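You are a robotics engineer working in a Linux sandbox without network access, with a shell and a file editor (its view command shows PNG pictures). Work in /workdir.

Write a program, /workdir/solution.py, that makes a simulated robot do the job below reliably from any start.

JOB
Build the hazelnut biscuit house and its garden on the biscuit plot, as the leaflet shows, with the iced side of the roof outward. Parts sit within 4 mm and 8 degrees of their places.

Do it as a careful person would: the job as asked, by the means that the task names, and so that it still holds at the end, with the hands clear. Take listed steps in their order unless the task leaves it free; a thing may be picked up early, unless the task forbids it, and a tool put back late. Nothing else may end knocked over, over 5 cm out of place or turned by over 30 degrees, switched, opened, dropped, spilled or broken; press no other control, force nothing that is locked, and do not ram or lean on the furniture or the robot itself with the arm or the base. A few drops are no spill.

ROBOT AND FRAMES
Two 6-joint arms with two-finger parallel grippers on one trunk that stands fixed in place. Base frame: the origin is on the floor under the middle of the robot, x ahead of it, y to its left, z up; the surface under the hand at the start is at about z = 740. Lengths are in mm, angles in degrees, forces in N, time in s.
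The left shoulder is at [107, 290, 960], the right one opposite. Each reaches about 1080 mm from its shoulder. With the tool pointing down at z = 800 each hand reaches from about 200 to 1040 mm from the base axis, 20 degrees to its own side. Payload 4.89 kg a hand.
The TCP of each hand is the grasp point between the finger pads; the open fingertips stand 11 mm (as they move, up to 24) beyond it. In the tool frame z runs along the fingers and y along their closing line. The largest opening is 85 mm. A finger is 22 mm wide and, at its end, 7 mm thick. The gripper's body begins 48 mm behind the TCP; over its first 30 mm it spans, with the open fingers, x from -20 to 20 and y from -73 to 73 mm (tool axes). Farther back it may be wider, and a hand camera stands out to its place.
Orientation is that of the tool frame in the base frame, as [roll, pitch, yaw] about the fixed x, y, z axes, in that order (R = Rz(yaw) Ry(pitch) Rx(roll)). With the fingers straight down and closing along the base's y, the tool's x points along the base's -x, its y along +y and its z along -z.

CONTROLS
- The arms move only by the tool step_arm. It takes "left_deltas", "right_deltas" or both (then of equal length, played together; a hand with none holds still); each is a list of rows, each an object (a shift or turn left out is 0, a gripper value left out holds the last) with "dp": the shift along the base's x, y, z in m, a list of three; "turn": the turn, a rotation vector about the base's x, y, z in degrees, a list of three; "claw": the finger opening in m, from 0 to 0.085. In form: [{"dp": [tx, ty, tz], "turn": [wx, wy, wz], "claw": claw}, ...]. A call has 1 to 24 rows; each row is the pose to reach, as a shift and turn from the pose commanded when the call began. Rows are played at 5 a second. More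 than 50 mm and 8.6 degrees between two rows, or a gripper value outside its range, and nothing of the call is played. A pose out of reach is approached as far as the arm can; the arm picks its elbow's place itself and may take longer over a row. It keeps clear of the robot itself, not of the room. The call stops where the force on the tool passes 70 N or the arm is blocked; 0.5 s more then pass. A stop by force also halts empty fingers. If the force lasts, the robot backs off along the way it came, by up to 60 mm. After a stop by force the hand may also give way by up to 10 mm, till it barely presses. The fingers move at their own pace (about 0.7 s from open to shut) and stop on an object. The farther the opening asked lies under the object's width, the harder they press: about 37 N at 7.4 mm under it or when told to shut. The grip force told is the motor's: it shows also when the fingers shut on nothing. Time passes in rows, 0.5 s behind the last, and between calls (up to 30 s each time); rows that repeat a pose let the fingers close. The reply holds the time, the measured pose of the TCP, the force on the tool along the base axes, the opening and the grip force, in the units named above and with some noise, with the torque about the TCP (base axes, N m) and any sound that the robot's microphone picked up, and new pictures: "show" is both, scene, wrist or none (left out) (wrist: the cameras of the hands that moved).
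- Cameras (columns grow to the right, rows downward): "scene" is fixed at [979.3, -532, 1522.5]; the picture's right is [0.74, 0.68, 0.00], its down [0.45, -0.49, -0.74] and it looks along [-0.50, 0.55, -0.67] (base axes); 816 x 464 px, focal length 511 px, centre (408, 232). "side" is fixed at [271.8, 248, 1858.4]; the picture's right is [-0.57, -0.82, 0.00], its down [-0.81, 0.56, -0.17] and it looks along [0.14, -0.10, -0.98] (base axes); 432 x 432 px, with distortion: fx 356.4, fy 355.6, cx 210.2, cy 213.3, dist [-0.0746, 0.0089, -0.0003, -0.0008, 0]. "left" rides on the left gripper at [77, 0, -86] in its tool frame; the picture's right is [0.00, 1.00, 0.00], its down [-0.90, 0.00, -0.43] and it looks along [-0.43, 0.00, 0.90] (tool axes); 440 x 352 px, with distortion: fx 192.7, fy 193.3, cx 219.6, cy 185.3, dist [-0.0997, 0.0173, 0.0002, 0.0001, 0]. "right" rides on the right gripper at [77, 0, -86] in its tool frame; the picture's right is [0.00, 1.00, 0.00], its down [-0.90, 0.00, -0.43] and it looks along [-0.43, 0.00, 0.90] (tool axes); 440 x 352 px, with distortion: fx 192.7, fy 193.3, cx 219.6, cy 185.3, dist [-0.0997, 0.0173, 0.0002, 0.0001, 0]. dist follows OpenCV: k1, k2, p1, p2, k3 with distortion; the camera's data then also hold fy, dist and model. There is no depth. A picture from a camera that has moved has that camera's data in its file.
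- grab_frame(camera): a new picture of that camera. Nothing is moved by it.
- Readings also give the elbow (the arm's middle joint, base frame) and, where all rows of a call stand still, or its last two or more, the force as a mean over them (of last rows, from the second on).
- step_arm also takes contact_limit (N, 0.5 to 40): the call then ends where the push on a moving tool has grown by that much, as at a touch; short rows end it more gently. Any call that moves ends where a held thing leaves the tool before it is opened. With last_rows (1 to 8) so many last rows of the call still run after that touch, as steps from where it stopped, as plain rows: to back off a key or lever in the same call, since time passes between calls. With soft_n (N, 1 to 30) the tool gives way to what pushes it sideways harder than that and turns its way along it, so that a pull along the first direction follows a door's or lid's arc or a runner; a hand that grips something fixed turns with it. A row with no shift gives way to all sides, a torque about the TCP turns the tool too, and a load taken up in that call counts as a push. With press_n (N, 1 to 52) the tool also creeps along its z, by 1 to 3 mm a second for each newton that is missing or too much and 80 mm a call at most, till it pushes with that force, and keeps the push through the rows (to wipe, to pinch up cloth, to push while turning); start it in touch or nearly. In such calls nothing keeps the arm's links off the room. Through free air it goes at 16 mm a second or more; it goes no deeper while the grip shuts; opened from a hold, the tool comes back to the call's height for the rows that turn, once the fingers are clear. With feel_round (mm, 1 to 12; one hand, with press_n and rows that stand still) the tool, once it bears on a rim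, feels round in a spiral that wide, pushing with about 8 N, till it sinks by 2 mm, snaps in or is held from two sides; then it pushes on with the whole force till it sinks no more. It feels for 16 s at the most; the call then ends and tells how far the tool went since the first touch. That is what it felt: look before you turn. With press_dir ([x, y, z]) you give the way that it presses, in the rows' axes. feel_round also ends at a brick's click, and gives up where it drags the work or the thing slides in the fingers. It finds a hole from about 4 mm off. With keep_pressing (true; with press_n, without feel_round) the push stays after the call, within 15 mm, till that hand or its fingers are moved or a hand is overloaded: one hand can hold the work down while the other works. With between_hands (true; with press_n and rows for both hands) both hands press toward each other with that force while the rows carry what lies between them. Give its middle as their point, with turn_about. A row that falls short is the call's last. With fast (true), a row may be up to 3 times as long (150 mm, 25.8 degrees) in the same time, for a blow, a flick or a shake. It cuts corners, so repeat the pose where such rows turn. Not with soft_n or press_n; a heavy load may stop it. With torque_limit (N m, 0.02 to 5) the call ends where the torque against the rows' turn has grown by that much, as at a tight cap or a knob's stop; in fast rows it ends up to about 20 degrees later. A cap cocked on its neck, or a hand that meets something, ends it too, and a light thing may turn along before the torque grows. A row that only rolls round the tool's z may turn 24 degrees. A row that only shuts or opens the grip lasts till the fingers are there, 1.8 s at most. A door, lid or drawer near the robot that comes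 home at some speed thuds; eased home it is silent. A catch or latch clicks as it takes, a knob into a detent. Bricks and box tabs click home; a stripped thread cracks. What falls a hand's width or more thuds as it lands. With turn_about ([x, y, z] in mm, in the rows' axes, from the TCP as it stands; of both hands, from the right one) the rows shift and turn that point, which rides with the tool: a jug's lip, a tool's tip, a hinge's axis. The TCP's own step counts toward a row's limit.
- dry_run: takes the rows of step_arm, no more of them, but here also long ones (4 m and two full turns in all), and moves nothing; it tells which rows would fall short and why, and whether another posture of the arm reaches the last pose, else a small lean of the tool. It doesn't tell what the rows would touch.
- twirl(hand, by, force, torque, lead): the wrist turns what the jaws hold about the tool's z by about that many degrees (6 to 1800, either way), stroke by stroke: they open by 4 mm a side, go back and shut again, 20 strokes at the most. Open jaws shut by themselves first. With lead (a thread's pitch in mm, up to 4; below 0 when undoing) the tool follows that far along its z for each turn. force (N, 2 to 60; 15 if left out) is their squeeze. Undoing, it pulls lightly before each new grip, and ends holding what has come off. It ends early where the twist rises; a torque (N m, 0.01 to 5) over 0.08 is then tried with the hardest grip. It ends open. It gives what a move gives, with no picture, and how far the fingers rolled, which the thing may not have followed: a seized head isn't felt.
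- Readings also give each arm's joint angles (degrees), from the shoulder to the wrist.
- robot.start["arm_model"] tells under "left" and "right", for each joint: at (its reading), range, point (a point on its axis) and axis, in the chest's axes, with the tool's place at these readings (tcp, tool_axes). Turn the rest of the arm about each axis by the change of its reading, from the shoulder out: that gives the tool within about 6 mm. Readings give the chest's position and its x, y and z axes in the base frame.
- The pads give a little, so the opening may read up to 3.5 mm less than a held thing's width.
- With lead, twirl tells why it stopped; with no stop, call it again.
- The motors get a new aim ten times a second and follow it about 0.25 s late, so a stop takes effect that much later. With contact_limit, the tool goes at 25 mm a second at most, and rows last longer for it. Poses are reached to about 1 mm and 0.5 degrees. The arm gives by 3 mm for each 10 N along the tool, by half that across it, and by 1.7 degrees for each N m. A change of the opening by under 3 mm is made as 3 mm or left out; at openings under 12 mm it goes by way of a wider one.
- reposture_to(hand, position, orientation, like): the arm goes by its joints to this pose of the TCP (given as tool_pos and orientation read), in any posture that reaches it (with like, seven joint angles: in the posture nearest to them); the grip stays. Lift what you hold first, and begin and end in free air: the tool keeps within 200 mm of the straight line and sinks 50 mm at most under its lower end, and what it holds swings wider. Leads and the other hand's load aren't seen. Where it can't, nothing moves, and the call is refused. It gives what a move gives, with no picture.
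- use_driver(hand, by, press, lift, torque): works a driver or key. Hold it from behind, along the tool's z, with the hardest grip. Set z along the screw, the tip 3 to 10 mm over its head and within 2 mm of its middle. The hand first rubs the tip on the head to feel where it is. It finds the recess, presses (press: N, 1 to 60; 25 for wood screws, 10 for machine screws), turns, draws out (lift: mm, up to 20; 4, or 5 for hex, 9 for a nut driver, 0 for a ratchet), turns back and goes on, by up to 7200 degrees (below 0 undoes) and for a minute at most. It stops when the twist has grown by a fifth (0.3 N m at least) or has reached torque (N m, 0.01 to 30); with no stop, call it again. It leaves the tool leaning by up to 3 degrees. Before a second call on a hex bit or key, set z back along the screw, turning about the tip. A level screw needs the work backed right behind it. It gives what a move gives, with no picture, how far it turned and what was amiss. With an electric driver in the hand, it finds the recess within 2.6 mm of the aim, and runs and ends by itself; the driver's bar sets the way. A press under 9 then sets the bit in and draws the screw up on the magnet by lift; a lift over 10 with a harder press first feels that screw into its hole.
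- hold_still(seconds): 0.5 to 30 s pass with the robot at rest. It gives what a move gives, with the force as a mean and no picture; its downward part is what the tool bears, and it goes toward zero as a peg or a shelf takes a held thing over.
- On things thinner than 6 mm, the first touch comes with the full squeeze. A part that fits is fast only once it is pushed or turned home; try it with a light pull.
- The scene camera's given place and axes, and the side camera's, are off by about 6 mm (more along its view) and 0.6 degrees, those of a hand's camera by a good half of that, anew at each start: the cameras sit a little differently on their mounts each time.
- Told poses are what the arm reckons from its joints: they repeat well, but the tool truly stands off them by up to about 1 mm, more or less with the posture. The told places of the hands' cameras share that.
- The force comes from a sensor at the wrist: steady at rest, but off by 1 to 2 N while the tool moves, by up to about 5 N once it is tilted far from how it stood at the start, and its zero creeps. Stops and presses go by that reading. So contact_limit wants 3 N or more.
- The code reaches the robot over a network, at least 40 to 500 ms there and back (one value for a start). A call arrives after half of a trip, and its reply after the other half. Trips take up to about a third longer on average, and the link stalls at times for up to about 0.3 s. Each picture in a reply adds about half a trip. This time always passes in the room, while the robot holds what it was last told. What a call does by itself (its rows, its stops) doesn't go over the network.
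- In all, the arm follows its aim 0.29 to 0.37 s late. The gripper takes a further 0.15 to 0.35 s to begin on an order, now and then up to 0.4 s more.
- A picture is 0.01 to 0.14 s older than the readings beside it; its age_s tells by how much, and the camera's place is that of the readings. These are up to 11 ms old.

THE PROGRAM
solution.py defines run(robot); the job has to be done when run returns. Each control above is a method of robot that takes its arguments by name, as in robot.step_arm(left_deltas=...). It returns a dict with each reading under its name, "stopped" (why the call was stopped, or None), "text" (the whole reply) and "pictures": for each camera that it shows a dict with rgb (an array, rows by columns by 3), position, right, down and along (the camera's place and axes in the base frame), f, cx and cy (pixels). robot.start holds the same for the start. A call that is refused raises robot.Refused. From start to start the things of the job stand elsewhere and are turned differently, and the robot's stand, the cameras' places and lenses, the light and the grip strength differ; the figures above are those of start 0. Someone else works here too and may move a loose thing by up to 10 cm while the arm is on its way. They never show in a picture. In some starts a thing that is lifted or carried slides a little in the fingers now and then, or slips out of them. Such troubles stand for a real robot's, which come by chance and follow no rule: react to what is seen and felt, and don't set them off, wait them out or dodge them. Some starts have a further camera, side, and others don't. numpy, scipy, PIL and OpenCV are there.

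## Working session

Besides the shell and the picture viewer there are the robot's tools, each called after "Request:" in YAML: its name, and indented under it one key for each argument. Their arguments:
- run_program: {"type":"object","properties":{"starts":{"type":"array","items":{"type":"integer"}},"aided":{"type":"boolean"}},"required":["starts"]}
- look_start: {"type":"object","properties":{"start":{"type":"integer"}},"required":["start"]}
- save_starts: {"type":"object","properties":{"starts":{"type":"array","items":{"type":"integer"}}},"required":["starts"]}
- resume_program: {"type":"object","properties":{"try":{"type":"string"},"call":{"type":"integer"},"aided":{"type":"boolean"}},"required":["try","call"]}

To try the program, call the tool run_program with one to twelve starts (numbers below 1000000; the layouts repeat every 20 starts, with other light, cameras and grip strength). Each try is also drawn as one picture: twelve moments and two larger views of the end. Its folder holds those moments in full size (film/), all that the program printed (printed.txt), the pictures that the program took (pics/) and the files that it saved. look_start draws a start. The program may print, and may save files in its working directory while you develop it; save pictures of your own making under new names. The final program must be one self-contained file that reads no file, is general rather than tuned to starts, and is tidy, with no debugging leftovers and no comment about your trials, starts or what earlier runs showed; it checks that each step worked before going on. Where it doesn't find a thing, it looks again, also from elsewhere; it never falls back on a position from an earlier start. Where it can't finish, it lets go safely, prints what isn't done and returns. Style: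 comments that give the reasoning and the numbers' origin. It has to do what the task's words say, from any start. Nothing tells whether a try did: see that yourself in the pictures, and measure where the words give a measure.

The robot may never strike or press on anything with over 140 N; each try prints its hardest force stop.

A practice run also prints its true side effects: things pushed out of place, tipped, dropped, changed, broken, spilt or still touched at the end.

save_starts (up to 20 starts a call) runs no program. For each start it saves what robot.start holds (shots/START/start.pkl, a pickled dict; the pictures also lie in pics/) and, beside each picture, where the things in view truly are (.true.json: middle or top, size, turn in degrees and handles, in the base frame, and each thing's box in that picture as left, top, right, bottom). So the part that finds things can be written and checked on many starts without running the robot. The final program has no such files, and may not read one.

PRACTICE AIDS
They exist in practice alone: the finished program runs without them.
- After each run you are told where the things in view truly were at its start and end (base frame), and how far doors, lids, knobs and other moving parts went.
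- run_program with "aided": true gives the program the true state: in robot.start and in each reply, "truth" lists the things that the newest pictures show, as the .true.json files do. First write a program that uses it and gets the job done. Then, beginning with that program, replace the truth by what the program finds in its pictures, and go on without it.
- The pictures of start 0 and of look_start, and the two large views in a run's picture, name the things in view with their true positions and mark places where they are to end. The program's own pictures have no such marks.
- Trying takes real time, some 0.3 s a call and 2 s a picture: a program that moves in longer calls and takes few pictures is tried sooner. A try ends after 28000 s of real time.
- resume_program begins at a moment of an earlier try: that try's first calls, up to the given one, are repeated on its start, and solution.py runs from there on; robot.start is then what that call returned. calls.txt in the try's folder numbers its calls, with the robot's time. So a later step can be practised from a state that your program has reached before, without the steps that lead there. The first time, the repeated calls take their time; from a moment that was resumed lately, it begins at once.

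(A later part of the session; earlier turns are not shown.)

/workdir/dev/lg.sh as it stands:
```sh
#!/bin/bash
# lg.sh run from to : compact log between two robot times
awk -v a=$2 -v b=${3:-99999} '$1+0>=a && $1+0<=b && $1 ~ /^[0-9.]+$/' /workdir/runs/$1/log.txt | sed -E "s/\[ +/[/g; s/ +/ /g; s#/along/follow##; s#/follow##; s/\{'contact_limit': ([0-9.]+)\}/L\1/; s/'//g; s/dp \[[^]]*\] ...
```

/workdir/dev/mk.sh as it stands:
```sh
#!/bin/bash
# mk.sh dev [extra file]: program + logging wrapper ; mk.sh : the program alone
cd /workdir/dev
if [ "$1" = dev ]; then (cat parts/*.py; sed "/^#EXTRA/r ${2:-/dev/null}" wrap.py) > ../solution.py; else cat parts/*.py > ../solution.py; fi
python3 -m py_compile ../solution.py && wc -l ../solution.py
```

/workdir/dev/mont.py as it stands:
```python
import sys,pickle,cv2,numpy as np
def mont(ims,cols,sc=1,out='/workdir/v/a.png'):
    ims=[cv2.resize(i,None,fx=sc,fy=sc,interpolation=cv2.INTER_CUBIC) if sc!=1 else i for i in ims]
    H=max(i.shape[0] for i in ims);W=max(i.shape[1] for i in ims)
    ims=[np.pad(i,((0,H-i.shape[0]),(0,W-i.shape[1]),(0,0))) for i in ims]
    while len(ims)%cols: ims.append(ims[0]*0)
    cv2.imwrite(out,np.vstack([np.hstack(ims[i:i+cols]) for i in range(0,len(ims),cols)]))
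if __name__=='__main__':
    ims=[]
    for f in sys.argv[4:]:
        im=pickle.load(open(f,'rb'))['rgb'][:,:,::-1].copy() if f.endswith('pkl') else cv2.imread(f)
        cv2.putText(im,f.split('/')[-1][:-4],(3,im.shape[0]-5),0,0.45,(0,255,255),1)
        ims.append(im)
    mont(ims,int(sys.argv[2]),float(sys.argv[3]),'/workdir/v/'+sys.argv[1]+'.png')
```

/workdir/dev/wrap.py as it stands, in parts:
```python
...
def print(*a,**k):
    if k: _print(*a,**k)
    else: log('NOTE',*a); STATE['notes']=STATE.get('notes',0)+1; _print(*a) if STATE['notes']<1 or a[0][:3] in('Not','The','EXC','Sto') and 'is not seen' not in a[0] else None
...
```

```bash
cd /workdir/dev; W=140 ./lg.sh 030_start1 305 700 | grep -E "fingers|feel|TROUBLE" | grep -v "w 7[89]\.\|w 8[0-9]\." | sed -E 's/fingers\/follow 2 -> //' | awk '{print}' | head -60; cat fg.py
```

```text
 334.8 #158 l [488.6 37.7 778.5] [-179.7 -0.2 17.3] F [0.2 0.6 0.5] w 64.4 0.1 
 337.9 #160 l [488.6 37.7 778.6] [-179.7 -0.2 17.3] F [0.3 0.5 0.5] w 64.4 0.0 
 341.0 #162 l [488.6 37.7 778.6] [-179.7 -0.2 17.3] F [0.1 0.6 0.4] w 64.4 0.1 
 344.1 #164 l [488.6 37.7 778.6] [-179.7 -0.2 17.3] F [0.2 0.5 0.2] w 63.3 0.0 
 347.2 #166 l [488.6 37.7 778.6] [-179.7 -0.2 17.3] F [0.2 0.5 0.4] w 63.3 0.0 
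 350.1 #168 l [488.6 37.7 778.6] [-179.7 -0.2 17.3] F [0.2 0.6 0.4] w 63.3 0.1 
 353.6 #170 l [488.6 37.7 778.6] [-179.7 -0.2 17.3] F [-0.1 0.2 0.3] w 63.3 0.0 
 356.8 #172 l [488.6 37.7 778.6] [-179.7 -0.2 17.3] F [0.1 0.5 0.4] w 62.3 0.0 
 359.9 #174 l [488.6 37.7 778.6] [-179.7 -0.2 17.3] F [0.2 0.5 0.3] w 62.3 0.0 
 363.0 #176 l [488.6 37.7 778.6] [-179.7 -0.2 17.3] F [0. 0.5 0.4] w 62.3 0.1 
 366.1 #178 l [488.6 37.7 778.6] [-179.7 -0.2 17.3] F [0.2 0.4 0.5] w 62.3 0.1 
 369.2 #180 l [488.6 37.7 778.6] [-179.7 -0.2 17.3] F [-0.1 0.5 0.1] w 61.6 0.1 
 373.7 !!!!! TROUBLE the wall was not gripped
 405.1 #193 l [400.6 7. 778.5] [-179.9 0.1 -162. ] F [-0.1 0.1 -0.2] w 64.4 0.1 
 408.2 #195 l [400.6 7. 778.5] [-179.9 0.1 -162. ] F [-0.3 0.1 0.1] w 64.4 0.1 
 411.7 #197 l [400.6 7. 778.5] [-179.9 0.1 -162. ] F [-0.1 0.2 -0.4] w 64.4 0.0 
 414.8 #199 l [400.6 7. 778.5] [-179.9 0.1 -162. ] F [0.1 0.3 -0.2] w 63.3 0.1 
 417.9 #201 l [400.6 7. 778.5] [-179.9 0.1 -162. ] F [-0.2 0.2 -0.1] w 63.3 0.0 
 421.0 #203 l [400.6 7. 778.5] [-179.9 0.1 -162. ] F [-0.1 0. -0.2] w 63.3 0.0 
 424.1 #205 l [400.6 7. 778.5] [-179.9 0.1 -162. ] F [0.1 0. -0.1] w 63.3 0.1 
 427.2 #207 l [400.6 7. 778.5] [-179.9 0.1 -162. ] F [-0.1 0. 0.1] w 62.3 0.0 
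 430.4 #209 l [400.6 7. 778.5] [-179.9 0.1 -162. ] F [-0.2 0.1 -0.3] w 62.3 0.1 
 433.5 #211 l [400.6 7. 778.5] [-179.9 0.1 -162. ] F [-0.1 -0.1 -0.3] w 62.3 0.1 
 437.0 #213 l [400.6 7. 778.5] [-179.9 0.1 -162. ] F [-0.3 -0.1 -0.4] w 62.3 0.0 
 440.1 #215 l [400.6 7. 778.4] [-179.9 0.1 -162. ] F [-0.4 0. -0.4] w 61.6 0.7 
 443.4 #217 l [400.6 7. 778.4] [-179.9 0.1 -162. ] F [-0.2 -0.1 -0.2] w 61.6 0.1 
 447.9 !!!!! TROUBLE the wall was not gripped
 480.7 #230 l [401.5 9.8 777.9] [179.8 0.1 18.9] F [-0.1 -0.1 0.2] w 64.4 0.0 
 483.8 #232 l [401.5 9.8 777.9] [179.8 0.1 18.9] F [0. -0.1 0.3] w 64.4 0.0 
 486.9 #234 l [401.5 9.8 777.9] [179.8 0.1 18.9] F [-0.1 -0.1 0.5] w 64.4 0.0 
 490.0 #236 l [401.5 9.8 778. ] [179.8 0.1 18.9] F [-0.2 -0.3 0.4] w 63.3 0.0 
 493.1 #238 l [401.5 9.8 778. ] [179.8 0.1 18.9] F [-0.2 -0.1 0. ] w 63.3 0.1 
 496.3 #240 l [401.5 9.8 778. ] [179.8 0.1 18.9] F [0.1 0. 0.2] w 63.3 0.1 
 499.6 #242 l [401.5 9.8 778. ] [179.8 0.1 18.9] F [0.1 -0.2 0.3] w 63.3 0.1 
 503.1 #244 l [401.5 9.8 778.1] [179.8 0.1 18.9] F [0.2 0.2 0.6] w 62.3 0.1 
 506.2 #246 l [401.5 9.8 778.2] [179.8 0.1 18.9] F [0.3 0.3 0.2] w 62.3 0.0 
 509.5 #248 l [401.5 9.8 778.2] [179.8 0.1 18.9] F [0.2 0.3 0.4] w 62.3 0.1 
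 512.8 #250 l [401.5 9.8 778.2] [179.8 0.1 18.9] F [0.3 0.1 0.2] w 62.3 0.0 
 515.9 #252 l [401.3 9.6 778.2] [179.9 0.1 18.9] F [0.6 0. 0.2] w 61.6 0.1 
 520.4 !!!!! TROUBLE the wall was not gripped
 552.8 #265 l [461.2 26.8 776. ] [180. 0.2 -162.2] F [0.2 -0.5 0.2] w 73.2 0.2 
 556.1 #267 l [461.2 26.8 776. ] [180. 0.2 -162.2] F [0.6 -0.6 0.1] w 73.2 0.1 
 559.2 #269 l [461.2 26.8 776. ] [180. 0.2 -162.2] F [0.1 -0.5 0. ] w 73.2 0.0 
 562.3 #271 l [461.2 26.8 776. ] [180. 0.2 -162.2] F [0.2 -0.3 -0.1] w 72.4 0.1 
 565.4 #273 l [461.2 26.8 776. ] [180. 0.2 -162.2] F [0.2 -0.3 -0.2] w 72.4 0.0 
 568.6 #275 l [461.2 26.8 776. ] [180. 0.2 -162.2] F [0. -0.3 0.2] w 72.4 0.1 
 571.5 #277 l [461.2 26.8 776. ] [180. 0.2 -162.2] F [0.5 -0.4 0.2] w 72.4 0.0 
 574.6 #279 l [461.2 26.7 776. ] [180. 0.2 -162.2] F [0.1 -0.3 0.1] w 71.2 0.0 
 577.7 #281 l [461.2 26.8 776. ] [180. 0.2 -162.2] F [0.2 -0.5 -0.2] w 71.2 0.1 
 580.8 #283 l [461.2 26.8 776. ] [180. 0.2 -162.2] F [0.2 -0.4 0. ] w 71.2 0.1 
 583.9 #285 l [461.2 26.8 776. ] [180. 0.2 -162.2] F [0.1 -0.6 0.1] w 71.2 0.1 
 587.0 #287 l [461.2 26.8 776. ] [180. 0.2 -162.2] F [0.4 -0.6 0. ] w 70.5 0.0 
 591.4 !!!!! TROUBLE the wall was not gripped
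 623.5 #300 l [460.6 29.4 775.9] [-179.8 -0.4 18.1] F [-0.2 -0.1 -0.2] w 73.2 0.2 
 626.6 #302 l [460.6 29.4 775.9] [-179.8 -0.4 18.1] F [-0.4 -0.5 0. ] w 73.2 0.1 
 629.7 #304 l [460.6 29.4 775.9] [-179.8 -0.4 18.1] F [-0.1 -0.2 0. ] w 73.2 0.0 
 632.8 #306 l [460.6 29.4 775.9] [-179.8 -0.4 18.1] F [-0.3 0. 0.1] w 72.4 0.0 
 636.0 #308 l [460.6 29.4 775.9] [-179.8 -0.4 18.1] F [-0.4 -0.5 -0.2] w 72.4 0.0 
 639.1 #310 l [460.6 29.4 775.9] [-179.8 -0.4 18.1] F [-0.6 -0.1 0. ] w 72.4 0.0 
 642.8 #312 l [460.6 29.4 775.9] [-179.8 -0.4 18.1] F [-0.4 -0.2 0.1] w 72.4 0.1 
# fg.py run i... : pictures with the found part
from dv import *
E=retint(Ev(sys.argv[1])); ims=[]
for i in map(int,sys.argv[2:]):
    v=E.view(i); im=canvas(v,1); cv2.putText(im,str(i),(3,14),0,.5,(0,0,255),1); ims.append(im[:270,30:410])
sheet(ims,3,'a')
```

```bash
cd /workdir/dev; python3 fg.py 030_start1 41 42 43 44 45 46 2>&1 | tail -3; cat dv.py | head -60
```

```text
import sys,glob,pickle,json,time
import numpy as np, cv2
np.set_printoptions(precision=2,suppress=True,linewidth=170)
_src=''.join(open(f).read() for f in sorted(glob.glob('/workdir/dev/parts/*.py')))
exec(compile(_src,'/workdir/dev/all.py','exec'))
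open('/workdir/dev/all.py','w').write(_src)
sys.path.insert(0,'/workdir/dev')
from mont import mont
def L(f): return pickle.load(open(f if f.startswith('/') else '/workdir/runs/'+f+'.pkl','rb'))
def toolpose(r,h): return frame(r[h+'_tool_pos'],Rotation.from_euler('xyz',r[h+'_orientation'],degrees=True).as_matrix())
def oldview(f,mounts=None):
    p=L(f); r=p['reading']
    h=min(('left','right'),key=lambda h:np.linalg.norm(carry(toolpose(r,h),[77,0,-86])-p['position']))
    v=View(p,np.eye(4) if mounts is None else mounts[h],[(toolpose(r,h),r[h+'_gripper_width'])]); v.hand=h; v.reading=r; v.truth=p.get('truth')
    return v
def canvas(v,sc=3,mask=False):
    im=np.clip(v.rgb,0,255).astype(np.uint8)[:,:,::-1].copy()
    if mask: im[v.clear<.5,0]=140
    return cv2.resize(im,None,fx=sc,fy=sc,interpolation=cv2.INTER_CUBIC)
def dots(im,uv,sc=3,col=(255,0,0),r=1):
    for u in uv:
        if abs(u).max()<2000: cv2.circle(im,tuple(int(x) for x in np.round(((u+.5)*sc-.5)*16)),r*16,col,-1,cv2.LINE_AA,4)
def wire(im,v,b,others=(),sc=3,col=(255,0,0)):
    P=carry(b.pose,b.shape.points); o=v.pose[:3,3]; d=P-o; n=np.linalg.norm(d,axis=1)
    dep,_=first_hits([b]+[x for x in others if x is not b],o,d/n[:,None])
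    dots(im,v.project(P[dep>n-2]),sc,col)
def rect(v,T,ur,vr,S=5,g=10):
    a,b=np.meshgrid(np.arange(ur[0],ur[1],1/S),np.arange(vr[1],vr[0],-1/S))
    m=v.project(carry(T,np.stack([a,b,0*a],-1))).astype(np.float32)
    im=cv2.remap(np.clip(v.rgb,0,255).astype(np.uint8)[:,:,::-1],m,None,cv2.INTER_LANCZOS4)
    if g:
        ov=im.copy()
        for x in range(int(np.ceil(ur[0]/g))*g,ur[1],g): cv2.line(ov,(int((x-ur[0])*S),0),(int((x-ur[0])*S),im.shape[0]),(255,0,0),1)
        for y in range(int(np.ceil(vr[0]/g))*g,vr[1],g): cv2.line(ov,(0,int((vr[1]-y)*S)),(im.shape[1],int((vr[1]-y)*S)),(255,0,0),1)
        im=cv2.addWeighted(im,.7,ov,.3,0)
        for x in range(int(np.ceil(ur[0]/(2*g)))*2*g,ur[1],2*g): cv2.putText(im,str(x),(int((x-ur[0])*S)+2,12),0,.4,(0,0,255))
        for y in range(int(np.ceil(vr[0]/(2*g)))*2*g,vr[1],2*g): cv2.putText(im,str(y),(2,int((vr[1]-y)*S)-2),0,.4,(0,0,255))
    return im
def truthframes(truth):
    g=lambda n:sorted([np.array(t['centre']) for t in truth if t['name']==n],key=lambda c:c[0])
    w=g('biscuit wall')[0];gw=g('window gable')[0]
    ya=np.degrees(np.arctan2(gw[1]-w[1],gw[0]-w[0])); ca=(w+gw)/2
    cr=g('fir tree crown'); po=g('gate post')
    cc=(cr[0]+cr[1])/2
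    d=cc-po[0]; yb=np.degrees(np.arctan2(d[1],d[0])-np.arctan2(-80,255))
    pl=[t for t in truth if t['name']=='biscuit plot'][0]
    return shift(*pl['centre'][:2],760)@turn(z=pl['yaw']),shift(ca[0],ca[1],748)@turn(z=ya),shift(cc[0],cc[1],748)@turn(z=yb)@shift(-127.5)
def truthof(s): return json.load(open(glob.glob(f'/workdir/shots/{s%20}/pics/*scene.true.json')[0]))['things']
def rackparts(A,B):
    S=lambda x,y,z: shift(x,y,z)@turn(z=-90)
    a=[('wall',S(-127.5,0,9)),('wall',S(-76.5,0,9)),('roof',S(-25.5,0,48.5)),('roof',S(25.5,0,48.5)),('doorway gable',S(76.5,0,0)),('window gable',S(127.5,0,0)),('chimney',S(97,-102,9))]
    b=[('roll',shift(-127.5,-32,16)@turn(90)),('door',S(-76.5,-35,9)),('post',S(-127.5,80,9)),('post',S(-76.5,80,9))]+[(k,S(x,y,z)) for k,x,z in (('fence',-25.5,9),('fence',25.5,9),('foot',76.5,9),('crown',127.5,0)) for y in (-50,50)]
    return [part(k,A@T) for k,T in a],[part(k,B@T) for k,T in b]
def pixrays(v,step=1):
    H,W=v.rgb.shape[:2]; uv=grid(np.arange(0,H,step),np.arange(0,W,step))[:,::-1]
    K=np.array([[v.focal[0],0,v.middle[0]],[0,v.focal[1],v.middle[1]],[0,0,1]])
    n=cv2.undistortPointsIter(np.ascontiguousarray(uv).reshape(-1,1,2),K,v.distortion,None,None,(3,30,1e-9)).reshape(-1,2)
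    return unit(np.c_[n,np.ones(len(n))])@v.pose[:3,:3].T,(len(range(0,H,step)),len(range(0,W,step)))
class Ev:
    """recorded pictures of a run with the builder's state"""
```

View /workdir/v/a.png

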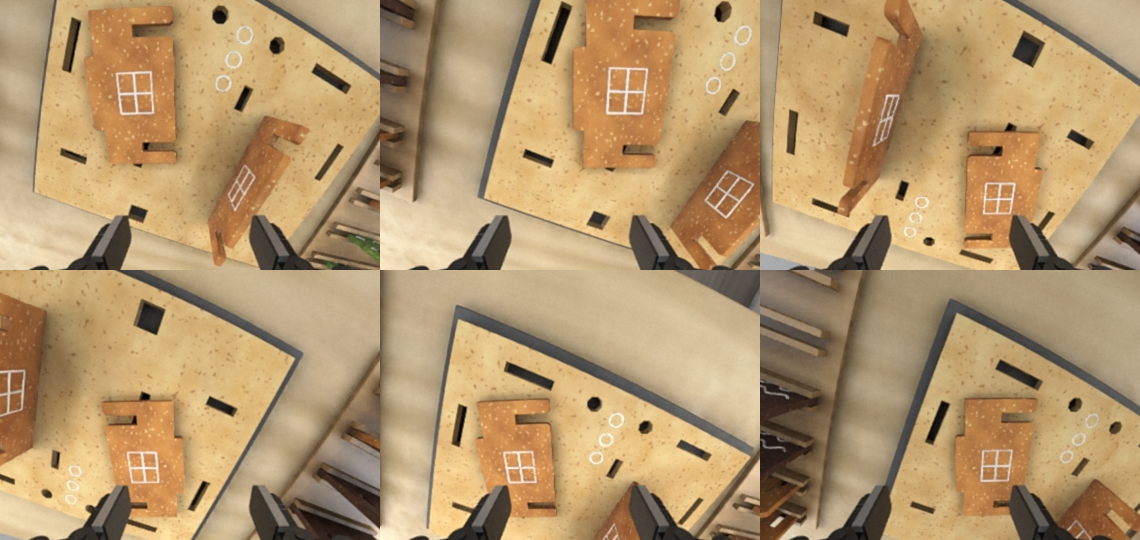

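```bash
cd /workdir/dev; cat parts/30_world.py | sed -n 1,116p; grep -n "def fingertip" -A8 parts/*.py; grep -n "def gripper_boxes" -A16 parts/*.py; cat rs.py
```

```text
# ----------------------------------------------------------------------------- the kit

def rails(x, y, length):
    return [Shape([box(x + side * 7, y, 5, length)], 0, 8, "rail", pitch=5.0) for side in (-1, 1)]


def in_row(x, y, z):
    return shift(x, y, z) @ turn(z=-90)


# A rack's frame lies on its floor, 8 mm over the table, with x across its rows.  Each rack
# is listed as the parts that it is packed with and the wood that it is made of.
RACKS = [
    ([("wall", in_row(-127.5, 0, 9)), ("wall", in_row(-76.5, 0, 9)),
      ("roof", in_row(-25.5, 0, 48.5)), ("roof", in_row(25.5, 0, 48.5)),
      ("doorway gable", in_row(76.5, 0, 0)), ("window gable", in_row(127.5, 0, 0)),
      ("chimney", in_row(100, -100, 9))],
     [Shape([box(0, -24, 306, 212)], -8, 0, pitch=8.0), Shape([ring(100, -100, 18, 8)], 0, 10, "rail", pitch=5.0)]
     + [rail for x in np.arange(-127.5, 128, 51) for rail in rails(x, 0, 140)]),
    ([("roll", shift(-127.5, -30, 16) @ turn(90)), ("door", in_row(-76.5, -30, 9)),
      ("post", in_row(-127.5, 80, 9)), ("post", in_row(-76.5, 80, 9))]
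     + [(kind, in_row(x, y, z)) for y in (-50, 50)
        for kind, x, z in (("fence", -25.5, 9), ("fence", 25.5, 9), ("foot", 76.5, 9), ("crown", 127.5, 0))],
     [Shape([box(0, 0, 306, 218)], -8, 0, pitch=8.0)] + rails(-76.5, -30, 60)
     + [Shape([ring(x, 80, 12, 8)], 0, 10, "rail", pitch=5.0) for x in (-127.5, -76.5)]
     + [Shape([box(-127.5, y, 20, 8)], 0, 14, "rail", pitch=5.0) for y in (-65, 5)]
     + [rail for x in np.arange(-25.5, 128, 51) for rail in rails(x, 0, 200)])]


# ----------------------------------------------------------------------------- finding things

def sweep(views, pattern, height, area, headings, count=4):
    """The best poses of a pattern that stands level at a height, over all places and headings.

    The pattern is a list of (colour, points, weight).  Each colour's likeness is mapped onto
    level grids, so that the score of all places at once is a sum of shifted slices.
    """
    cell, pad = 4.0, 56
    xs, ys = (np.arange(low - pad * cell, high + pad * cell, cell) for low, high in area)
    flat, layers = grid(xs, ys), {}

    def layer(colour, level):
        if (colour, level) not in layers:
            total, seen = 0.0, 0.0
            for view in views:
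                pixels = view.project(np.c_[flat, np.full(len(flat), height + level)])
                clear = lookup(view.clear, pixels)
                total, seen = total + clear * lookup(view.likeness(colour), pixels), seen + clear
            unseen = 0.8 if colour == "biscuit" else 0.0       # the wood is nearly as bright
            mean = (total + 0.05 * unseen) / (seen + 0.05)
            layers[colour, level] = cv2.blur(mean.reshape(len(xs), len(ys)).astype(np.float32), (2, 2))
        return layers[colour, level]

    best = np.full((len(xs) - 2 * pad, len(ys) - 2 * pad), -np.inf, np.float32)
    heading = np.zeros_like(best)
    for yaw in headings:
        score = np.zeros_like(best)
        for colour, points, weight in pattern:
            total = np.zeros_like(best)
            for x, y, z in carry(turn(z=yaw), points):
                i, j = pad + round(x / cell + 0.5), pad + round(y / cell + 0.5)
                total += layer(colour, 8 * round(z / 8))[i:i + best.shape[0], j:j + best.shape[1]]
            score += total * (weight / len(points))
        heading[score > best] = yaw
        best = np.maximum(best, score)
    peaks = np.argwhere(best == maximum_filter(best, 11))
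    peaks = peaks[np.argsort(-best[tuple(peaks.T)])][:count]
    return [shift(xs[pad + i], ys[pad + j], height) @ turn(z=heading[i, j]) for i, j in peaks]


def thinned(points, count):
    return points[np.random.default_rng(0).permutation(len(points))[:count]]


def plot_pattern():
    """Dark in the slots and on the board's rim, bright beside them."""
    flat = grid(span(168, 2), span(138, 2))
    edge = BISCUIT.outline_distance(flat)
    inside = (abs(flat) < (148, 118)).all(1)
    points = np.c_[flat, np.zeros(len(flat))]
    return [("biscuit", thinned(points[(edge > 2) & inside], 40), -1.0),
            ("biscuit", thinned(points[(abs(edge - 4) < 2) & ~inside], 50), -1.0),
            ("biscuit", thinned(points[abs(edge + 8) < 2], 70), 2.0)]


def parts_pattern(bodies):
    """Each colour where the parts have it, and not in the air over and around them."""
    pattern, bodies = [], pieces(bodies)
    for colour in sorted({body.shape.colour for body in bodies} - set(FAINT)):
        own = [body for body in bodies if body.shape.colour == colour]
        points = np.vstack([thinned(carry(body.pose, body.shape.core), 16) for body in own])
        around = np.vstack([points + (x, y, 0) for x in (-60, 0, 60) for y in (-60, 0, 60)])
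        around = around[(np.min([body.distance(around) for body in own], 0) > 35)
                        & (np.linalg.norm(around[:, :2], axis=1) < 215)]
        pattern += [(colour, points, 1.0), (colour, thinned(around, 30), -0.5)]
    return pattern


def locate(views, bodies, pattern, height, near=None):
    """Where a level group of bodies, given in its own frame, stands: (pose, support)."""
    if near is None:                                # all that the arms reach
        area, headings, flips = ((260, 900), (-640, 640)), span(180, 3), (0, 180)
    else:
        area, flips = [(c - 130, c + 130) for c in near[:2, 3]], (0,)
        headings = np.degrees(np.arctan2(near[1, 0], near[0, 0])) + span(45, 3)
    results = []
    for guess in sweep(views, pattern, height, area, headings):
        for start in (guess @ turn(z=flip) for flip in flips):
            fit = Fit(views, [b.at(start @ b.pose) for b in bodies], about=start)
            fit.search(span(12, 3), span(12, 3), [0], [0], [0], span(4.5, 1.5))
            fit.refine((5, 5, 2, 0, 0, 2), (3, 2))
            results.append((fit.change() @ start, fit.support * min(1.0, fit.seen / 150)))
    pose, support = max(results, key=lambda result: result[1])
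    return levelled(pose, height), support

parts/20_see.py:29:def fingertip(opening):
parts/20_see.py-30-    """How far the tips stand beyond the TCP: 11 mm open, 24.5 mm shut, along the links' arc."""
parts/20_see.py-31-    return float(np.interp(opening, [0, 12, 30, 50, 70, 85], [24.5, 24.5, 23.3, 20.5, 15.8, 11]))
parts/20_see.py-32-
parts/20_see.py-33-
parts/20_see.py-34-# ----------------------------------------------------------------------------- pictures
parts/20_see.py-35-
parts/20_see.py-36-class View:
parts/20_see.py-37-    """A picture with its camera; `mount` is the correction found for the camera's told pose."""
parts/20_see.py:4:def gripper_boxes(opening):
parts/20_see.py-5-    """The hand as boxes (least corner, most corner) in the tool frame.
parts/20_see.py-6-
parts/20_see.py-7-    The jaws swing on links, so the tips come 13 mm forward as they shut.  The widths were
parts/20_see.py-8-    measured in pictures of one hand taken by the other.
parts/20_see.py-9-    """
parts/20_see.py-10-    half, tip = opening / 2, fingertip(opening)
parts/20_see.py-11-    boxes = [((-20, -45, -75), (20, 45, -48)), ((-38, -42, -150), (38, 42, -75)),
parts/20_see.py-12-             ((-57, -18, -122), (-30, 18, -83)), ((38, -22, -116), (100, 22, -83))]
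parts/20_see.py-13-    knuckle = min(half + 31, 68)
parts/20_see.py-14-    for x, inner, outer, back, front in (
parts/20_see.py-15-            (11, half, half + 7, 38, 0), (7.5, half, half + 14, 40, 6),
parts/20_see.py-16-            (15, half + 4, half + 22, 47, 38), (16, half + 4, knuckle + 3, 58, 44),
parts/20_see.py-17-            (19, 6, (knuckle + 70) / 2 + 3, 72, 58), (19.5, 6, 68, 100, 72)):
parts/20_see.py-18-        for a, b in ((inner, outer), (-outer, -inner)):
parts/20_see.py-19-            boxes.append(((-x, a, tip - back), (x, b, tip - front)))
parts/20_see.py-20-    return np.array(boxes, float)
# rs.py case [n steps] : builds a program that goes on from a recorded picture
import sys,base64,zlib,os
from dv import *
r,i=sys.argv[1].split(':'); i=int(i); r=r.replace('s','_start'); E=retint(Ev(r)); e=E.ev[i]; n=int(sys.argv[2]) if len(sys.argv)>2 else 1
blob=base64.b85encode(zlib.compress(pickle.dumps(dict(state=e['state'],step=e['step'],readings=e['readings'],model=E.start['arm_model'])))).decode()
open('ex_resume.py','w').write('''import base64,zlib
SAVED=pickle.loads(zlib.decompress(base64.b85decode(%r)))
_init=Arms.__init__
def init(b,robot):
    robot.start={**SAVED['readings'],**robot.start,'arm_model':SAVED['model']}; _init(b,robot)
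Arms.__init__=init
def survey(b):
    st=SAVED['state']; sc=b.scene; sc.plot=st['plot']; sc.racks=list(st['racks'])
    sc.built={[x for x in STEPS if x.name==k][0]:v for k,v in st['built'].items()}
    sc.packed=[[part(*x) for x in p] for p in st['packed']]; sc.loose=[Body(x[0],SHAPES[x[0].replace('junk ','')],x[1]) for x in st['loose']]; sc.lost=[part(*x) for x in st['lost']][:1]
    for h,m,t,l in zip(b.hands,st['mounts'],st['tints'],st['loads']): h.mount=m; h.tint=t; h.load=l and part(*l); h.home=h.pose
    k=[x.name for x in STEPS].index(SAVED['step']); STEPS[:]=[x for j,x in enumerate(STEPS) if x in sc.built or k<=j<k+%d]; STATE['step']=SAVED['step']
Eyes.survey=survey
'''%(blob,n))
os.system('./mk.sh dev ex_resume.py'); print(r,'call',e['call'])
```

```bash
cd /workdir/dev; cat > /workdir/solution.py <<'EOF'
import numpy as np
def run(robot):
    def step(dz=0, claw=None, **k):
        row={"dp":[0,0,dz/1000]}
        if claw is not None: row["claw"]=claw/1000
        r=robot.step_arm(left_deltas=[row,row], **k)
        print(dz,claw,r['left_tool_pos'],r['left_force'],r['left_gripper_width'],r['left_gripper_force'],r['stopped'],[ (t['centre']) for t in r.get('truth',[]) if t['name']=='biscuit wall'] if k.get('show') else '')
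        return r
    step(0,79,show='wrist')
    for c in (64,79,63,79,62,79,61): step(0,c,show='wrist' if c<70 else 'none')
    step(0,79)
    r=robot.step_arm(left_deltas=[{"dp":[0,0,-k/1000]} for k in range(1,12)],contact_limit=3)
    print(r['left_tool_pos'],r['left_force'],r['stopped'])
    step(6.5,79)
    for c in (64,79,63,79,62,79,61): step(0,c,show='wrist' if c<70 else 'none')
EOF
```

```text
(no output)
```

Request:
resume_program:
  try: "030_start1"
  call: 127
  aided: true

```text
start 1: the program ran to its end; ended at 301 s after 18 calls; force stops 0; side effects: house wall1 is still touched; picture: runs/031_start1/film.png
truly, at the start (base frame, mm): biscuit plot middle [471.0, 86.0, 750.0], turned -96.0 degrees; biscuit wall middle [328.0, -214.0, 785.0], turned -96.0 degrees; window gable middle [582.0, -240.0, 808.0], turned -96.0 degrees; roof panel middle [480.0, -230.0, 796.0], turned 61.0 degrees; fir tree foot middle [525.0, 435.0, 775.0], turned -90.0 degrees; fir tree crown middle [576.0, 435.0, 786.0], turned -90.0 degrees; gate post middle [372.0, 465.0, 776.0], turned -90.0 degrees; biscuit wall middle [379.0, -219.0, 785.0], turned -96.0 degrees; doorway gable middle [531.0, -235.0, 808.0], turned -96.0 degrees; roof panel middle [430.0, -225.0, 796.0], turned 61.0 degrees; fir tree foot middle [525.0, 335.0, 775.0], turned -90.0 degrees; fir tree crown middle [576.0, 335.0, 786.0], turned -90.0 degrees; gate post middle [321.0, 465.0, 776.0], turned -90.0 degrees; biscuit fence middle [474.0, 435.0, 768.0], turned -90.0 degrees; biscuit fence middle [474.0, 335.0, 768.0], turned -90.0 degrees; biscuit fence middle [423.0, 435.0, 768.0], turned -90.0 degrees
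truly, at the end (base frame, mm): biscuit plot middle [471.0, 86.0, 750.0], turned -96.0 degrees; biscuit wall middle [491.0, 132.0, 788.0], turned 174.0 degrees; window gable middle [582.0, -240.0, 808.0], turned -96.0 degrees; roof panel middle [480.0, -230.0, 796.0], turned 33.0 degrees; fir tree foot middle [525.0, 435.0, 775.0], turned -90.0 degrees; fir tree crown middle [576.0, 435.0, 786.0], turned -90.0 degrees; gate post middle [372.0, 465.0, 776.0], turned -90.0 degrees; biscuit wall middle [446.0, 17.0, 763.0], turned -163.0 degrees; doorway gable middle [531.0, -235.0, 808.0], turned -96.0 degrees; roof panel middle [430.0, -225.0, 796.0], turned 33.0 degrees; fir tree foot middle [525.0, 335.0, 775.0], turned -90.0 degrees; fir tree crown middle [576.0, 335.0, 786.0], turned -90.0 degrees; gate post middle [321.0, 465.0, 776.0], turned -90.0 degrees; biscuit fence middle [474.0, 435.0, 768.0], turned -90.0 degrees; biscuit fence middle [474.0, 335.0, 768.0], turned -90.0 degrees; biscuit fence middle [423.0, 335.0, 768.0], turned -90.0 degrees
0 79 [488.8, 34.8, 778.3] [0.5, 0.1, -0.4] 78.8 0.1 None [[491.0, 132.0, 788.0], [447.0, 17.0, 763.0]]
0 64 [488.9, 34.8, 778.4] [0.6, 0.0, 0.1] 64.8 1.6 None [[491.0, 132.0, 788.0], [447.0, 17.0, 763.0]]
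0 79 [488.9, 34.8, 778.4] [0.7, -0.1, 0.0] 79.6 0.1 None [[491.0, 132.0, 788.0], [447.0, 17.0, 763.0]]
0 63 [488.8, 34.9, 778.5] [0.6, 0.3, -0.1] 62.9 0.0 stopped in row 2 (left hand): the held thing left the tool; the commanded pose is now the measured one [[491.0, 132.0, 788.0], [446.0, 17.0, 763.0]]
0 79 [488.8, 34.9, 778.5] [0.4, 0.1, 0.0] 78.8 0.0 None [[491.0, 132.0, 788.0], [446.0, 17.0, 763.0]]
0 62 [488.8, 34.9, 778.5] [0.6, 0.5, -0.1] 62.3 1.5 None [[491.0, 132.0, 788.0], [446.0, 17.0, 763.0]]
0 79 [488.8, 34.9, 778.6] [0.5, 0.1, -0.2] 79.2 0.1 None [[491.0, 132.0, 788.0], [446.0, 17.0, 763.0]]
0 61 [488.8, 34.9, 778.6] [0.4, 0.3, 0.2] 61.9 2.3 None [[491.0, 132.0, 788.0], [446.0, 17.0, 763.0]]
0 79 [488.8, 34.9, 778.6] [0.4, 0.2, 0.1] 78.8 0.0 None 
[488.8, 34.8, 772.6] [1.0, -1.0, 0.9] stopped in row 9 (left hand): the force on the tool changed by as much as was asked; the commanded pose now lies on the row's line, as far along as the tool got
6.5 79 [488.8, 34.7, 779.1] [0.2, 0.1, -0.7] 78.8 0.0 None 
0 64 [488.7, 34.7, 779.1] [0.0, 0.1, -0.4] 64.0 0.0 None [[491.0, 132.0, 788.0], [446.0, 17.0, 763.0]]
0 79 [488.7, 34.7, 779.1] [0.1, 0.2, -0.7] 78.8 0.0 None [[491.0, 132.0, 788.0], [446.0, 17.0, 763.0]]
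0 63 [488.7, 34.7, 779.1] [0.4, 0.2, -0.6] 62.9 0.0 None [[491.0, 132.0, 788.0], [446.0, 17.0, 763.0]]
0 79 [488.7, 34.7, 779.1] [0.2, 0.2, -0.4] 78.8 0.1 None [[491.0, 132.0, 788.0], [446.0, 17.0, 763.0]]
0 62 [488.7, 34.7, 779.1] [0.2, 0.4, -0.2] 62.3 1.1 None [[491.0, 132.0, 788.0], [446.0, 17.0, 763.0]]
0 79 [488.7, 34.7, 779.1] [0.4, 0.1, -0.6] 79.2 0.2 None [[491.0, 132.0, 788.0], [446.0, 17.0, 763.0]]
0 61 [488.7, 34.7, 779.1] [0.1, 0.1, -0.6] 61.9 2.4 None [[491.0, 132.0, 788.0], [446.0, 17.0, 763.0]]
```

```bash
cd /workdir/dev; cat > /workdir/solution.py <<'EOF'
import numpy as np
def run(robot):
    def step(dz=0, claw=None, **k):
        row={"dp":[0,0,dz/1000]}
        if claw is not None: row["claw"]=claw/1000
        r=robot.step_arm(left_deltas=[row,row], **k)
        if claw!=79: print(dz,claw,r['left_tool_pos'][2],r['left_force'],r['left_gripper_width'],r['left_gripper_force'],(r['stopped'] or '')[:60],[ (t['centre']) for t in r.get('truth',[]) if t['name']=='biscuit wall'][1:] if k.get('show') else '')
        return r
    step(0,79)
    for c in (63,79,61,79,60.5,79,60): step(0,c)
    step(10,None,show='wrist'); step(-10,None,show='wrist')
    step(0,79); step(-1.3,79)
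    for c in (64,79,63.5,79,63,79,62,79,61): step(0,c)
    step(0,79); step(3,79)
    for c in (64,79,63,79,62,79,61,79,60): step(0,c)
    step(0,79); step(-1.7,79)
    r=robot.step_arm(left_deltas=[{"dp":[-0.046*0.955,-0.046*0.297,0]}]*2)
    for c in (74,84,73,84,72,84,71,84,70,84,69): step(0,c)
EOF
```

```text
(no output)
```

Request:
resume_program:
  try: "030_start1"
  call: 127
  aided: true

```text
start 1: the program ran to its end; ended at 344 s after 46 calls; force stops 0; side effects: house wall1 is still touched; picture: runs/032_start1/film.png
truly, at the start (base frame, mm): biscuit plot middle [471.0, 86.0, 750.0], turned -96.0 degrees; biscuit wall middle [328.0, -214.0, 785.0], turned -96.0 degrees; window gable middle [582.0, -240.0, 808.0], turned -96.0 degrees; roof panel middle [480.0, -230.0, 796.0], turned 61.0 degrees; fir tree foot middle [525.0, 435.0, 775.0], turned -90.0 degrees; fir tree crown middle [576.0, 435.0, 786.0], turned -90.0 degrees; gate post middle [372.0, 465.0, 776.0], turned -90.0 degrees; biscuit wall middle [379.0, -219.0, 785.0], turned -96.0 degrees; doorway gable middle [531.0, -235.0, 808.0], turned -96.0 degrees; roof panel middle [430.0, -225.0, 796.0], turned 61.0 degrees; fir tree foot middle [525.0, 335.0, 775.0], turned -90.0 degrees; fir tree crown middle [576.0, 335.0, 786.0], turned -90.0 degrees; gate post middle [321.0, 465.0, 776.0], turned -90.0 degrees; biscuit fence middle [474.0, 435.0, 768.0], turned -90.0 degrees; biscuit fence middle [474.0, 335.0, 768.0], turned -90.0 degrees; biscuit fence middle [423.0, 435.0, 768.0], turned -90.0 degrees
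truly, at the end (base frame, mm): biscuit plot middle [471.0, 86.0, 750.0], turned -96.0 degrees; biscuit wall middle [491.0, 132.0, 788.0], turned 174.0 degrees; window gable middle [582.0, -240.0, 808.0], turned -96.0 degrees; roof panel middle [480.0, -230.0, 796.0], turned 33.0 degrees; fir tree crown middle [576.0, 435.0, 786.0], turned -90.0 degrees; gate post middle [372.0, 465.0, 776.0], turned -90.0 degrees; biscuit wall middle [444.0, 21.0, 763.0], turned -163.0 degrees; doorway gable middle [531.0, -235.0, 808.0], turned -96.0 degrees; roof panel middle [430.0, -225.0, 796.0], turned 33.0 degrees; fir tree foot middle [525.0, 335.0, 775.0], turned -90.0 degrees; fir tree crown middle [576.0, 335.0, 786.0], turned -90.0 degrees; gate post middle [321.0, 465.0, 776.0], turned -90.0 degrees; biscuit fence middle [423.0, 335.0, 768.0], turned -90.0 degrees; cocoa door biscuit middle [372.0, 355.0, 775.0], turned -90.0 degrees; nougat chimney middle [544.0, -337.0, 813.0], turned -96.0 degrees; wafer roll middle [320.0, 355.0, 764.0], turned 0.0 degrees
0 63 778.5 [0.7, 0.0, 0.2] 64.4 4.1  
0 61 778.7 [0.6, -0.2, -0.2] 63.6 12.1  
0 60.5 778.6 [0.5, 0.1, 1.0] 63.6 13.5  
0 60 778.7 [-0.5, 1.0, 3.3] 62.9 12.8  
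10 None 787.9 [0.2, -0.2, -0.6] 62.3 12.4  [[446.0, 17.0, 773.0]]
-10 None 778.5 [0.7, 0.4, 0.6] 62.9 12.4  [[446.0, 17.0, 763.0]]
0 64 777.2 [-0.5, 0.4, 1.4] 64.4 0.2  
0 63.5 777.7 [-0.2, 0.0, 0.3] 64.0 1.5  
0 63 777.5 [-0.1, 0.5, 1.4] 63.6 3.0  
0 62 778.1 [0.5, -0.4, 1.6] 61.9 0.4 stopped in row 2 (left hand): the held thing left the tool;  
0 61 778.2 [0.2, -0.1, 0.2] 61.6 1.6  
0 64 781.0 [0.7, 0.2, -0.3] 64.4 0.0  
0 63 781.0 [0.6, 0.1, -0.4] 63.3 0.1  
0 62 781.0 [0.6, 0.4, -0.2] 62.3 0.0  
0 61 781.0 [0.8, 0.2, -0.4] 61.6 0.6  
0 60 781.0 [0.8, 0.0, -0.4] 61.2 1.7  
0 74 779.0 [0.9, 0.1, 0.3] 73.9 0.1  
0 84 779.0 [0.8, 0.1, 0.2] 84.0 0.0  
0 73 779.0 [0.7, 0.3, 0.3] 73.2 0.0  
0 84 779.0 [1.0, 0.4, 0.3] 84.0 0.0  
0 72 779.0 [0.9, 0.5, 0.3] 72.0 0.1  
0 84 779.0 [0.9, 0.0, 0.1] 84.0 0.1  
0 71 779.0 [1.0, 0.1, 0.4] 71.2 0.0  
0 84 779.0 [0.8, 0.0, 0.3] 84.0 0.1  
0 70 779.0 [0.9, 0.2, 0.4] 69.9 0.2  
0 84 779.0 [0.8, 0.2, 0.5] 84.0 0.1  
0 69 779.0 [0.7, 0.2, 0.4] 69.5 1.4
```

```bash
cd /workdir/dev; cat > /workdir/solution.py <<'EOF'
def run(robot):
    pass
EOF
W=150 ./lg.sh 030_start3 313 810 | grep -vE "picture|along/follow|w (1[0-9]|2[0-9]|8[0-9])\.. 0\.[012] $" | sed -E 's/\[-?[0-9.]+ -?[0-9.]+ -?[0-9.]+\] F/F/' | head -70
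```

```text
 313.1 ===== doorway gable
 328.2 #135 r fingers/follow 2 -> [572.4 -380.1 851.8] F [0.4 0. 0.3] w 6.8 5.2 
 332.5 NOTE SIMULATED DROP [work, build, bring, along] 2 17
 336.3 !!!!! TROUBLE the doorway gable slipped out of the fingers
 336.3 NOTE Doorway gable: the doorway gable slipped out of the fingers.
 383.4 ===== doorway gable
 419.7 #168 r fingers/follow 2 -> [636.2 -334. 868. ] F [0.9 1.1 3.8] w 6.8 2.0 
 423.1 #169 r fingers/follow 2 -> [634.7 -333.9 867.2] F [-3. 0.8 3.5] w 21.1 1.7 
 424.9 #170 r fingers/follow 2 -> [635.5 -333.8 867.8] F [-0.7 1.2 4.9] w 6.8 1.6 
 429.2 #172 r fingers/follow 2 -> [635.5 -333.8 869.6] F [-1.7 0.8 3.3] w 6.5 3.1 
 437.9 #176 r feel/follow 24 L3 -> [485.2 -61.9 920.9] F [0.1 0. 0. ] w 6.5 2.9 
 444.4 #177 r feel/follow 13 L3 -> [485.6 -62.2 891. ] F [-0.2 0. 0.9] w 6.5 3.3 TOUCH 13
 457.1 ===== window gable
 473.4 #190 r fingers/follow 2 -> [642.4 -371.4 850.7] F [0.1 -0.4 0.3] w 6.5 4.5 
 477.7 NOTE SIMULATED DROP [work, build, bring, along] 12 17
 477.7 #192 r bring 15 -> [582.5 -87.9 974.9] F [0.7 -0.2 -0.5] w 9.9 0.1 
 482.1 #193 r fingers/follow 2 -> [582.6 -88.1 974.8] F [0.4 -1. -0.4] w 9.9 0.0 
 483.6 !!!!! TROUBLE the window gable slipped out of the fingers
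 483.6 NOTE Window gable: the window gable slipped out of the fingers.
 532.0 ===== window gable
 551.3 NOTE relay (right, np.float64(54.5), array([-0.5, 0. , 0.9]), array([573., -277., 826.]))
 560.9 !!!!! TROUBLE there is no room for the fingers at the window gable
 560.9 NOTE Window gable: there is no room for the fingers at the window gable.
 560.9 #219 r fingers/follow 2 -> [677. -202.1 838.2] F [-1.3 0.1 0.5] w 65.6 0.2 
 566.6 ===== window gable
 577.5 NOTE relay None
 600.2 #232 r feel/follow 16 L3 -> [643.1 -143.3 788. ] F [0.3 -0.2 0.8] w 4.1 0.0 TOUCH 16
 604.2 #233 r slide/follow 20 {press_n: 4, press_dir: [0, 0, -1]} -> [628.9 -252.2 786.9] F [1.5 2.4 2.6] w 4.1 0.1 
 611.2 !!!!! TROUBLE the window gable had to be slid to a better spot
 611.2 NOTE Window gable: the window gable had to be slid to a better spot.
 611.2 #235 r fingers/follow 2 -> [628.4 -252.9 815.1] F [0.4 -0.2 -1.1] w 8.2 0.0 
 660.9 ===== window gable
 680.4 NOTE relay (right, np.float64(54.5), array([0.5, 0. , 0.9]), array([585., -275., 819.]))
 693.4 #265 r feel/follow 7 L4 -> [614.1 -238.1 780.3] F [0.9 0.6 0.2] w 64.3 0.0 
 695.8 #266 r fingers/follow 2 -> [614.1 -238.1 780.4] F [1. 0.4 0.6] w 54.1 1.9 
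 697.9 #267 r fingers/follow 2 -> [614.1 -238.1 780.4] F [0.7 0.7 0.2] w 64.9 0.0 
 699.7 #268 r fingers/follow 2 -> [614.1 -238.1 780.4] F [0.8 0.8 0. ] w 54.1 0.2 
 701.5 #269 r fingers/follow 2 -> [614.1 -238.1 780.4] F [0.8 0.9 0.1] w 64.9 0.1 
 703.3 #270 r fingers/follow 2 -> [614.1 -238.1 780.4] F [1. 0.3 0.1] w 54.1 0.5 
 705.4 #271 r fingers/follow 2 -> [614.1 -238.1 780.4] F [0.4 1.1 0.4] w 64.9 0.1 
 707.2 #272 r fingers/follow 2 -> [614.2 -238.1 780.5] F [1.1 0.6 0.4] w 53.7 2.9 
 709.1 #273 r fingers/follow 2 -> [614.2 -238. 780.4] F [1. 0.8 0. ] w 64.3 0.1 
 711.0 #274 r fingers/follow 2 -> [614.3 -238. 780.5] F [1. 0.6 -0.1] w 54.1 1.2 
 713.0 #275 r fingers/follow 2 -> [614.3 -238. 780.5] F [0.3 0.4 0.1] w 64.9 0.1 
 714.9 #276 r fingers/follow 2 -> [614.3 -238. 780.5] F [1. 0.6 0.3] w 53.7 3.0 
 716.9 #277 r fingers/follow 2 -> [614.3 -238.1 780.5] F [1. 0.4 0. ] w 64.3 0.0 
 718.8 #278 r fingers/follow 2 -> [614.4 -238.1 780.6] F [0.7 0.9 0. ] w 53.7 1.4 
 720.7 #279 r fingers/follow 2 -> [614.4 -238.1 780.6] F [0.5 1. -0.2] w 64.9 0.0 
 722.3 #280 r fingers/follow 2 -> [614.4 -238.1 780.6] F [1.2 0.5 0.4] w 53.7 2.8 
 724.2 #281 r fingers/follow 2 -> [614.4 -238.2 780.7] F [0.5 0.5 -0.1] w 64.3 0.0 
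 726.1 #282 r fingers/follow 2 -> [614.5 -238.2 780.8] F [1. 0.5 0.2] w 53.7 3.0 
 727.9 #283 r fingers/follow 2 -> [614.5 -238.1 780.7] F [0.4 0.7 0.2] w 65.3 0.0 
 729.8 #284 r fingers/follow 2 -> [614.6 -238.1 780.8] F [1.1 1.2 0. ] w 53.7 3.9 
 759.9 #296 l fingers/follow 2 -> [574.7 -207.7 856.7] F [0.1 -0.4 -0.6] w 6.8 0.1 
 763.6 #298 l fingers/follow 2 -> [574.6 -207.7 856.7] F [0.1 -0.6 -0.7] w 6.5 2.2 
 767.7 #300 l fingers/follow 2 -> [574.7 -207.7 856.7] F [0.4 -0.7 -0.4] w 6.5 0.1 
 771.4 #302 l fingers/follow 2 -> [574.7 -207.6 856.8] F [0.3 -0.8 -0.5] w 6.5 4.1 
 773.3 #303 r fingers/follow 2 -> [584.8 -274.7 818.7] F [-2.6 -0.3 -1.1] w 64.3 0.1 
 786.4 #309 l feel/follow 24 L3 -> [577.1 -75.2 910.6] F [0.8 -0.2 0.9] w 6.5 4.4 
 793.0 #310 l feel/follow 20 L3 -> [576.3 -76.4 863. ] F [0.4 0. 1.3] w 6.5 4.0 
 807.3 ===== door
```

Request:
resume_program:
  try: "030_start3"
  call: 312

```text
start 3: the program ran to its end; ended at 803 s after 0 calls; force stops 0; side effects: house gable0 broken; picture: runs/033_start3/film.png
truly, at the start (base frame, mm): biscuit plot middle [515.0, -68.0, 750.0], turned -97.0 degrees; biscuit wall middle [370.0, -409.0, 785.0], turned -82.0 degrees; window gable middle [623.0, -375.0, 808.0], turned -82.0 degrees; roof panel middle [521.0, -389.0, 796.0], turned 74.0 degrees; fir tree foot middle [575.0, 285.0, 775.0], turned -90.0 degrees; fir tree crown middle [626.0, 285.0, 786.0], turned -90.0 degrees; gate post middle [422.0, 315.0, 776.0], turned -90.0 degrees; biscuit wall middle [420.0, -402.0, 785.0], turned -82.0 degrees; doorway gable middle [572.0, -382.0, 808.0], turned -82.0 degrees; roof panel middle [471.0, -395.0, 796.0], turned 74.0 degrees; fir tree foot middle [575.0, 185.0, 775.0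], turned -90.0 degrees; fir tree crown middle [626.0, 185.0, 786.0], turned -90.0 degrees; gate post middle [371.0, 315.0, 776.0], turned -90.0 degrees; biscuit fence middle [524.0, 285.0, 768.0], turned -90.0 degrees; biscuit fence middle [524.0, 185.0, 768.0], turned -90.0 degrees; biscuit fence middle [473.0, 285.0, 768.0], turned -90.0 degrees
truly, at the end (base frame, mm): biscuit plot middle [515.0, -68.0, 750.0], turned -97.0 degrees; biscuit wall middle [537.0, -22.0, 788.0], turned -8.0 degrees; window gable middle [574.0, -77.0, 820.0], turned 83.0 degrees; roof panel middle [524.0, -388.0, 796.0], turned 59.0 degrees; fir tree foot middle [575.0, 285.0, 775.0], turned -90.0 degrees; fir tree crown middle [626.0, 285.0, 786.0], turned -90.0 degrees; gate post middle [422.0, 315.0, 776.0], turned -90.0 degrees; biscuit wall middle [525.0, -117.0, 788.0], turned -8.0 degrees; doorway gable middle [485.0, -63.0, 820.0], turned -98.0 degrees; roof panel middle [474.0, -394.0, 796.0], turned 59.0 degrees; fir tree foot middle [575.0, 185.0, 775.0], turned -90.0 degrees; fir tree crown middle [626.0, 185.0, 786.0], turned -90.0 degrees; gate post middle [371.0, 315.0, 776.0], turned -90.0 degrees; biscuit fence middle [524.0, 285.0, 768.0], turned -90.0 degrees; biscuit fence middle [524.0, 185.0, 768.0], turned -90.0 degrees; biscuit fence middle [473.0, 285.0, 768.0], turned -90.0 degrees
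```

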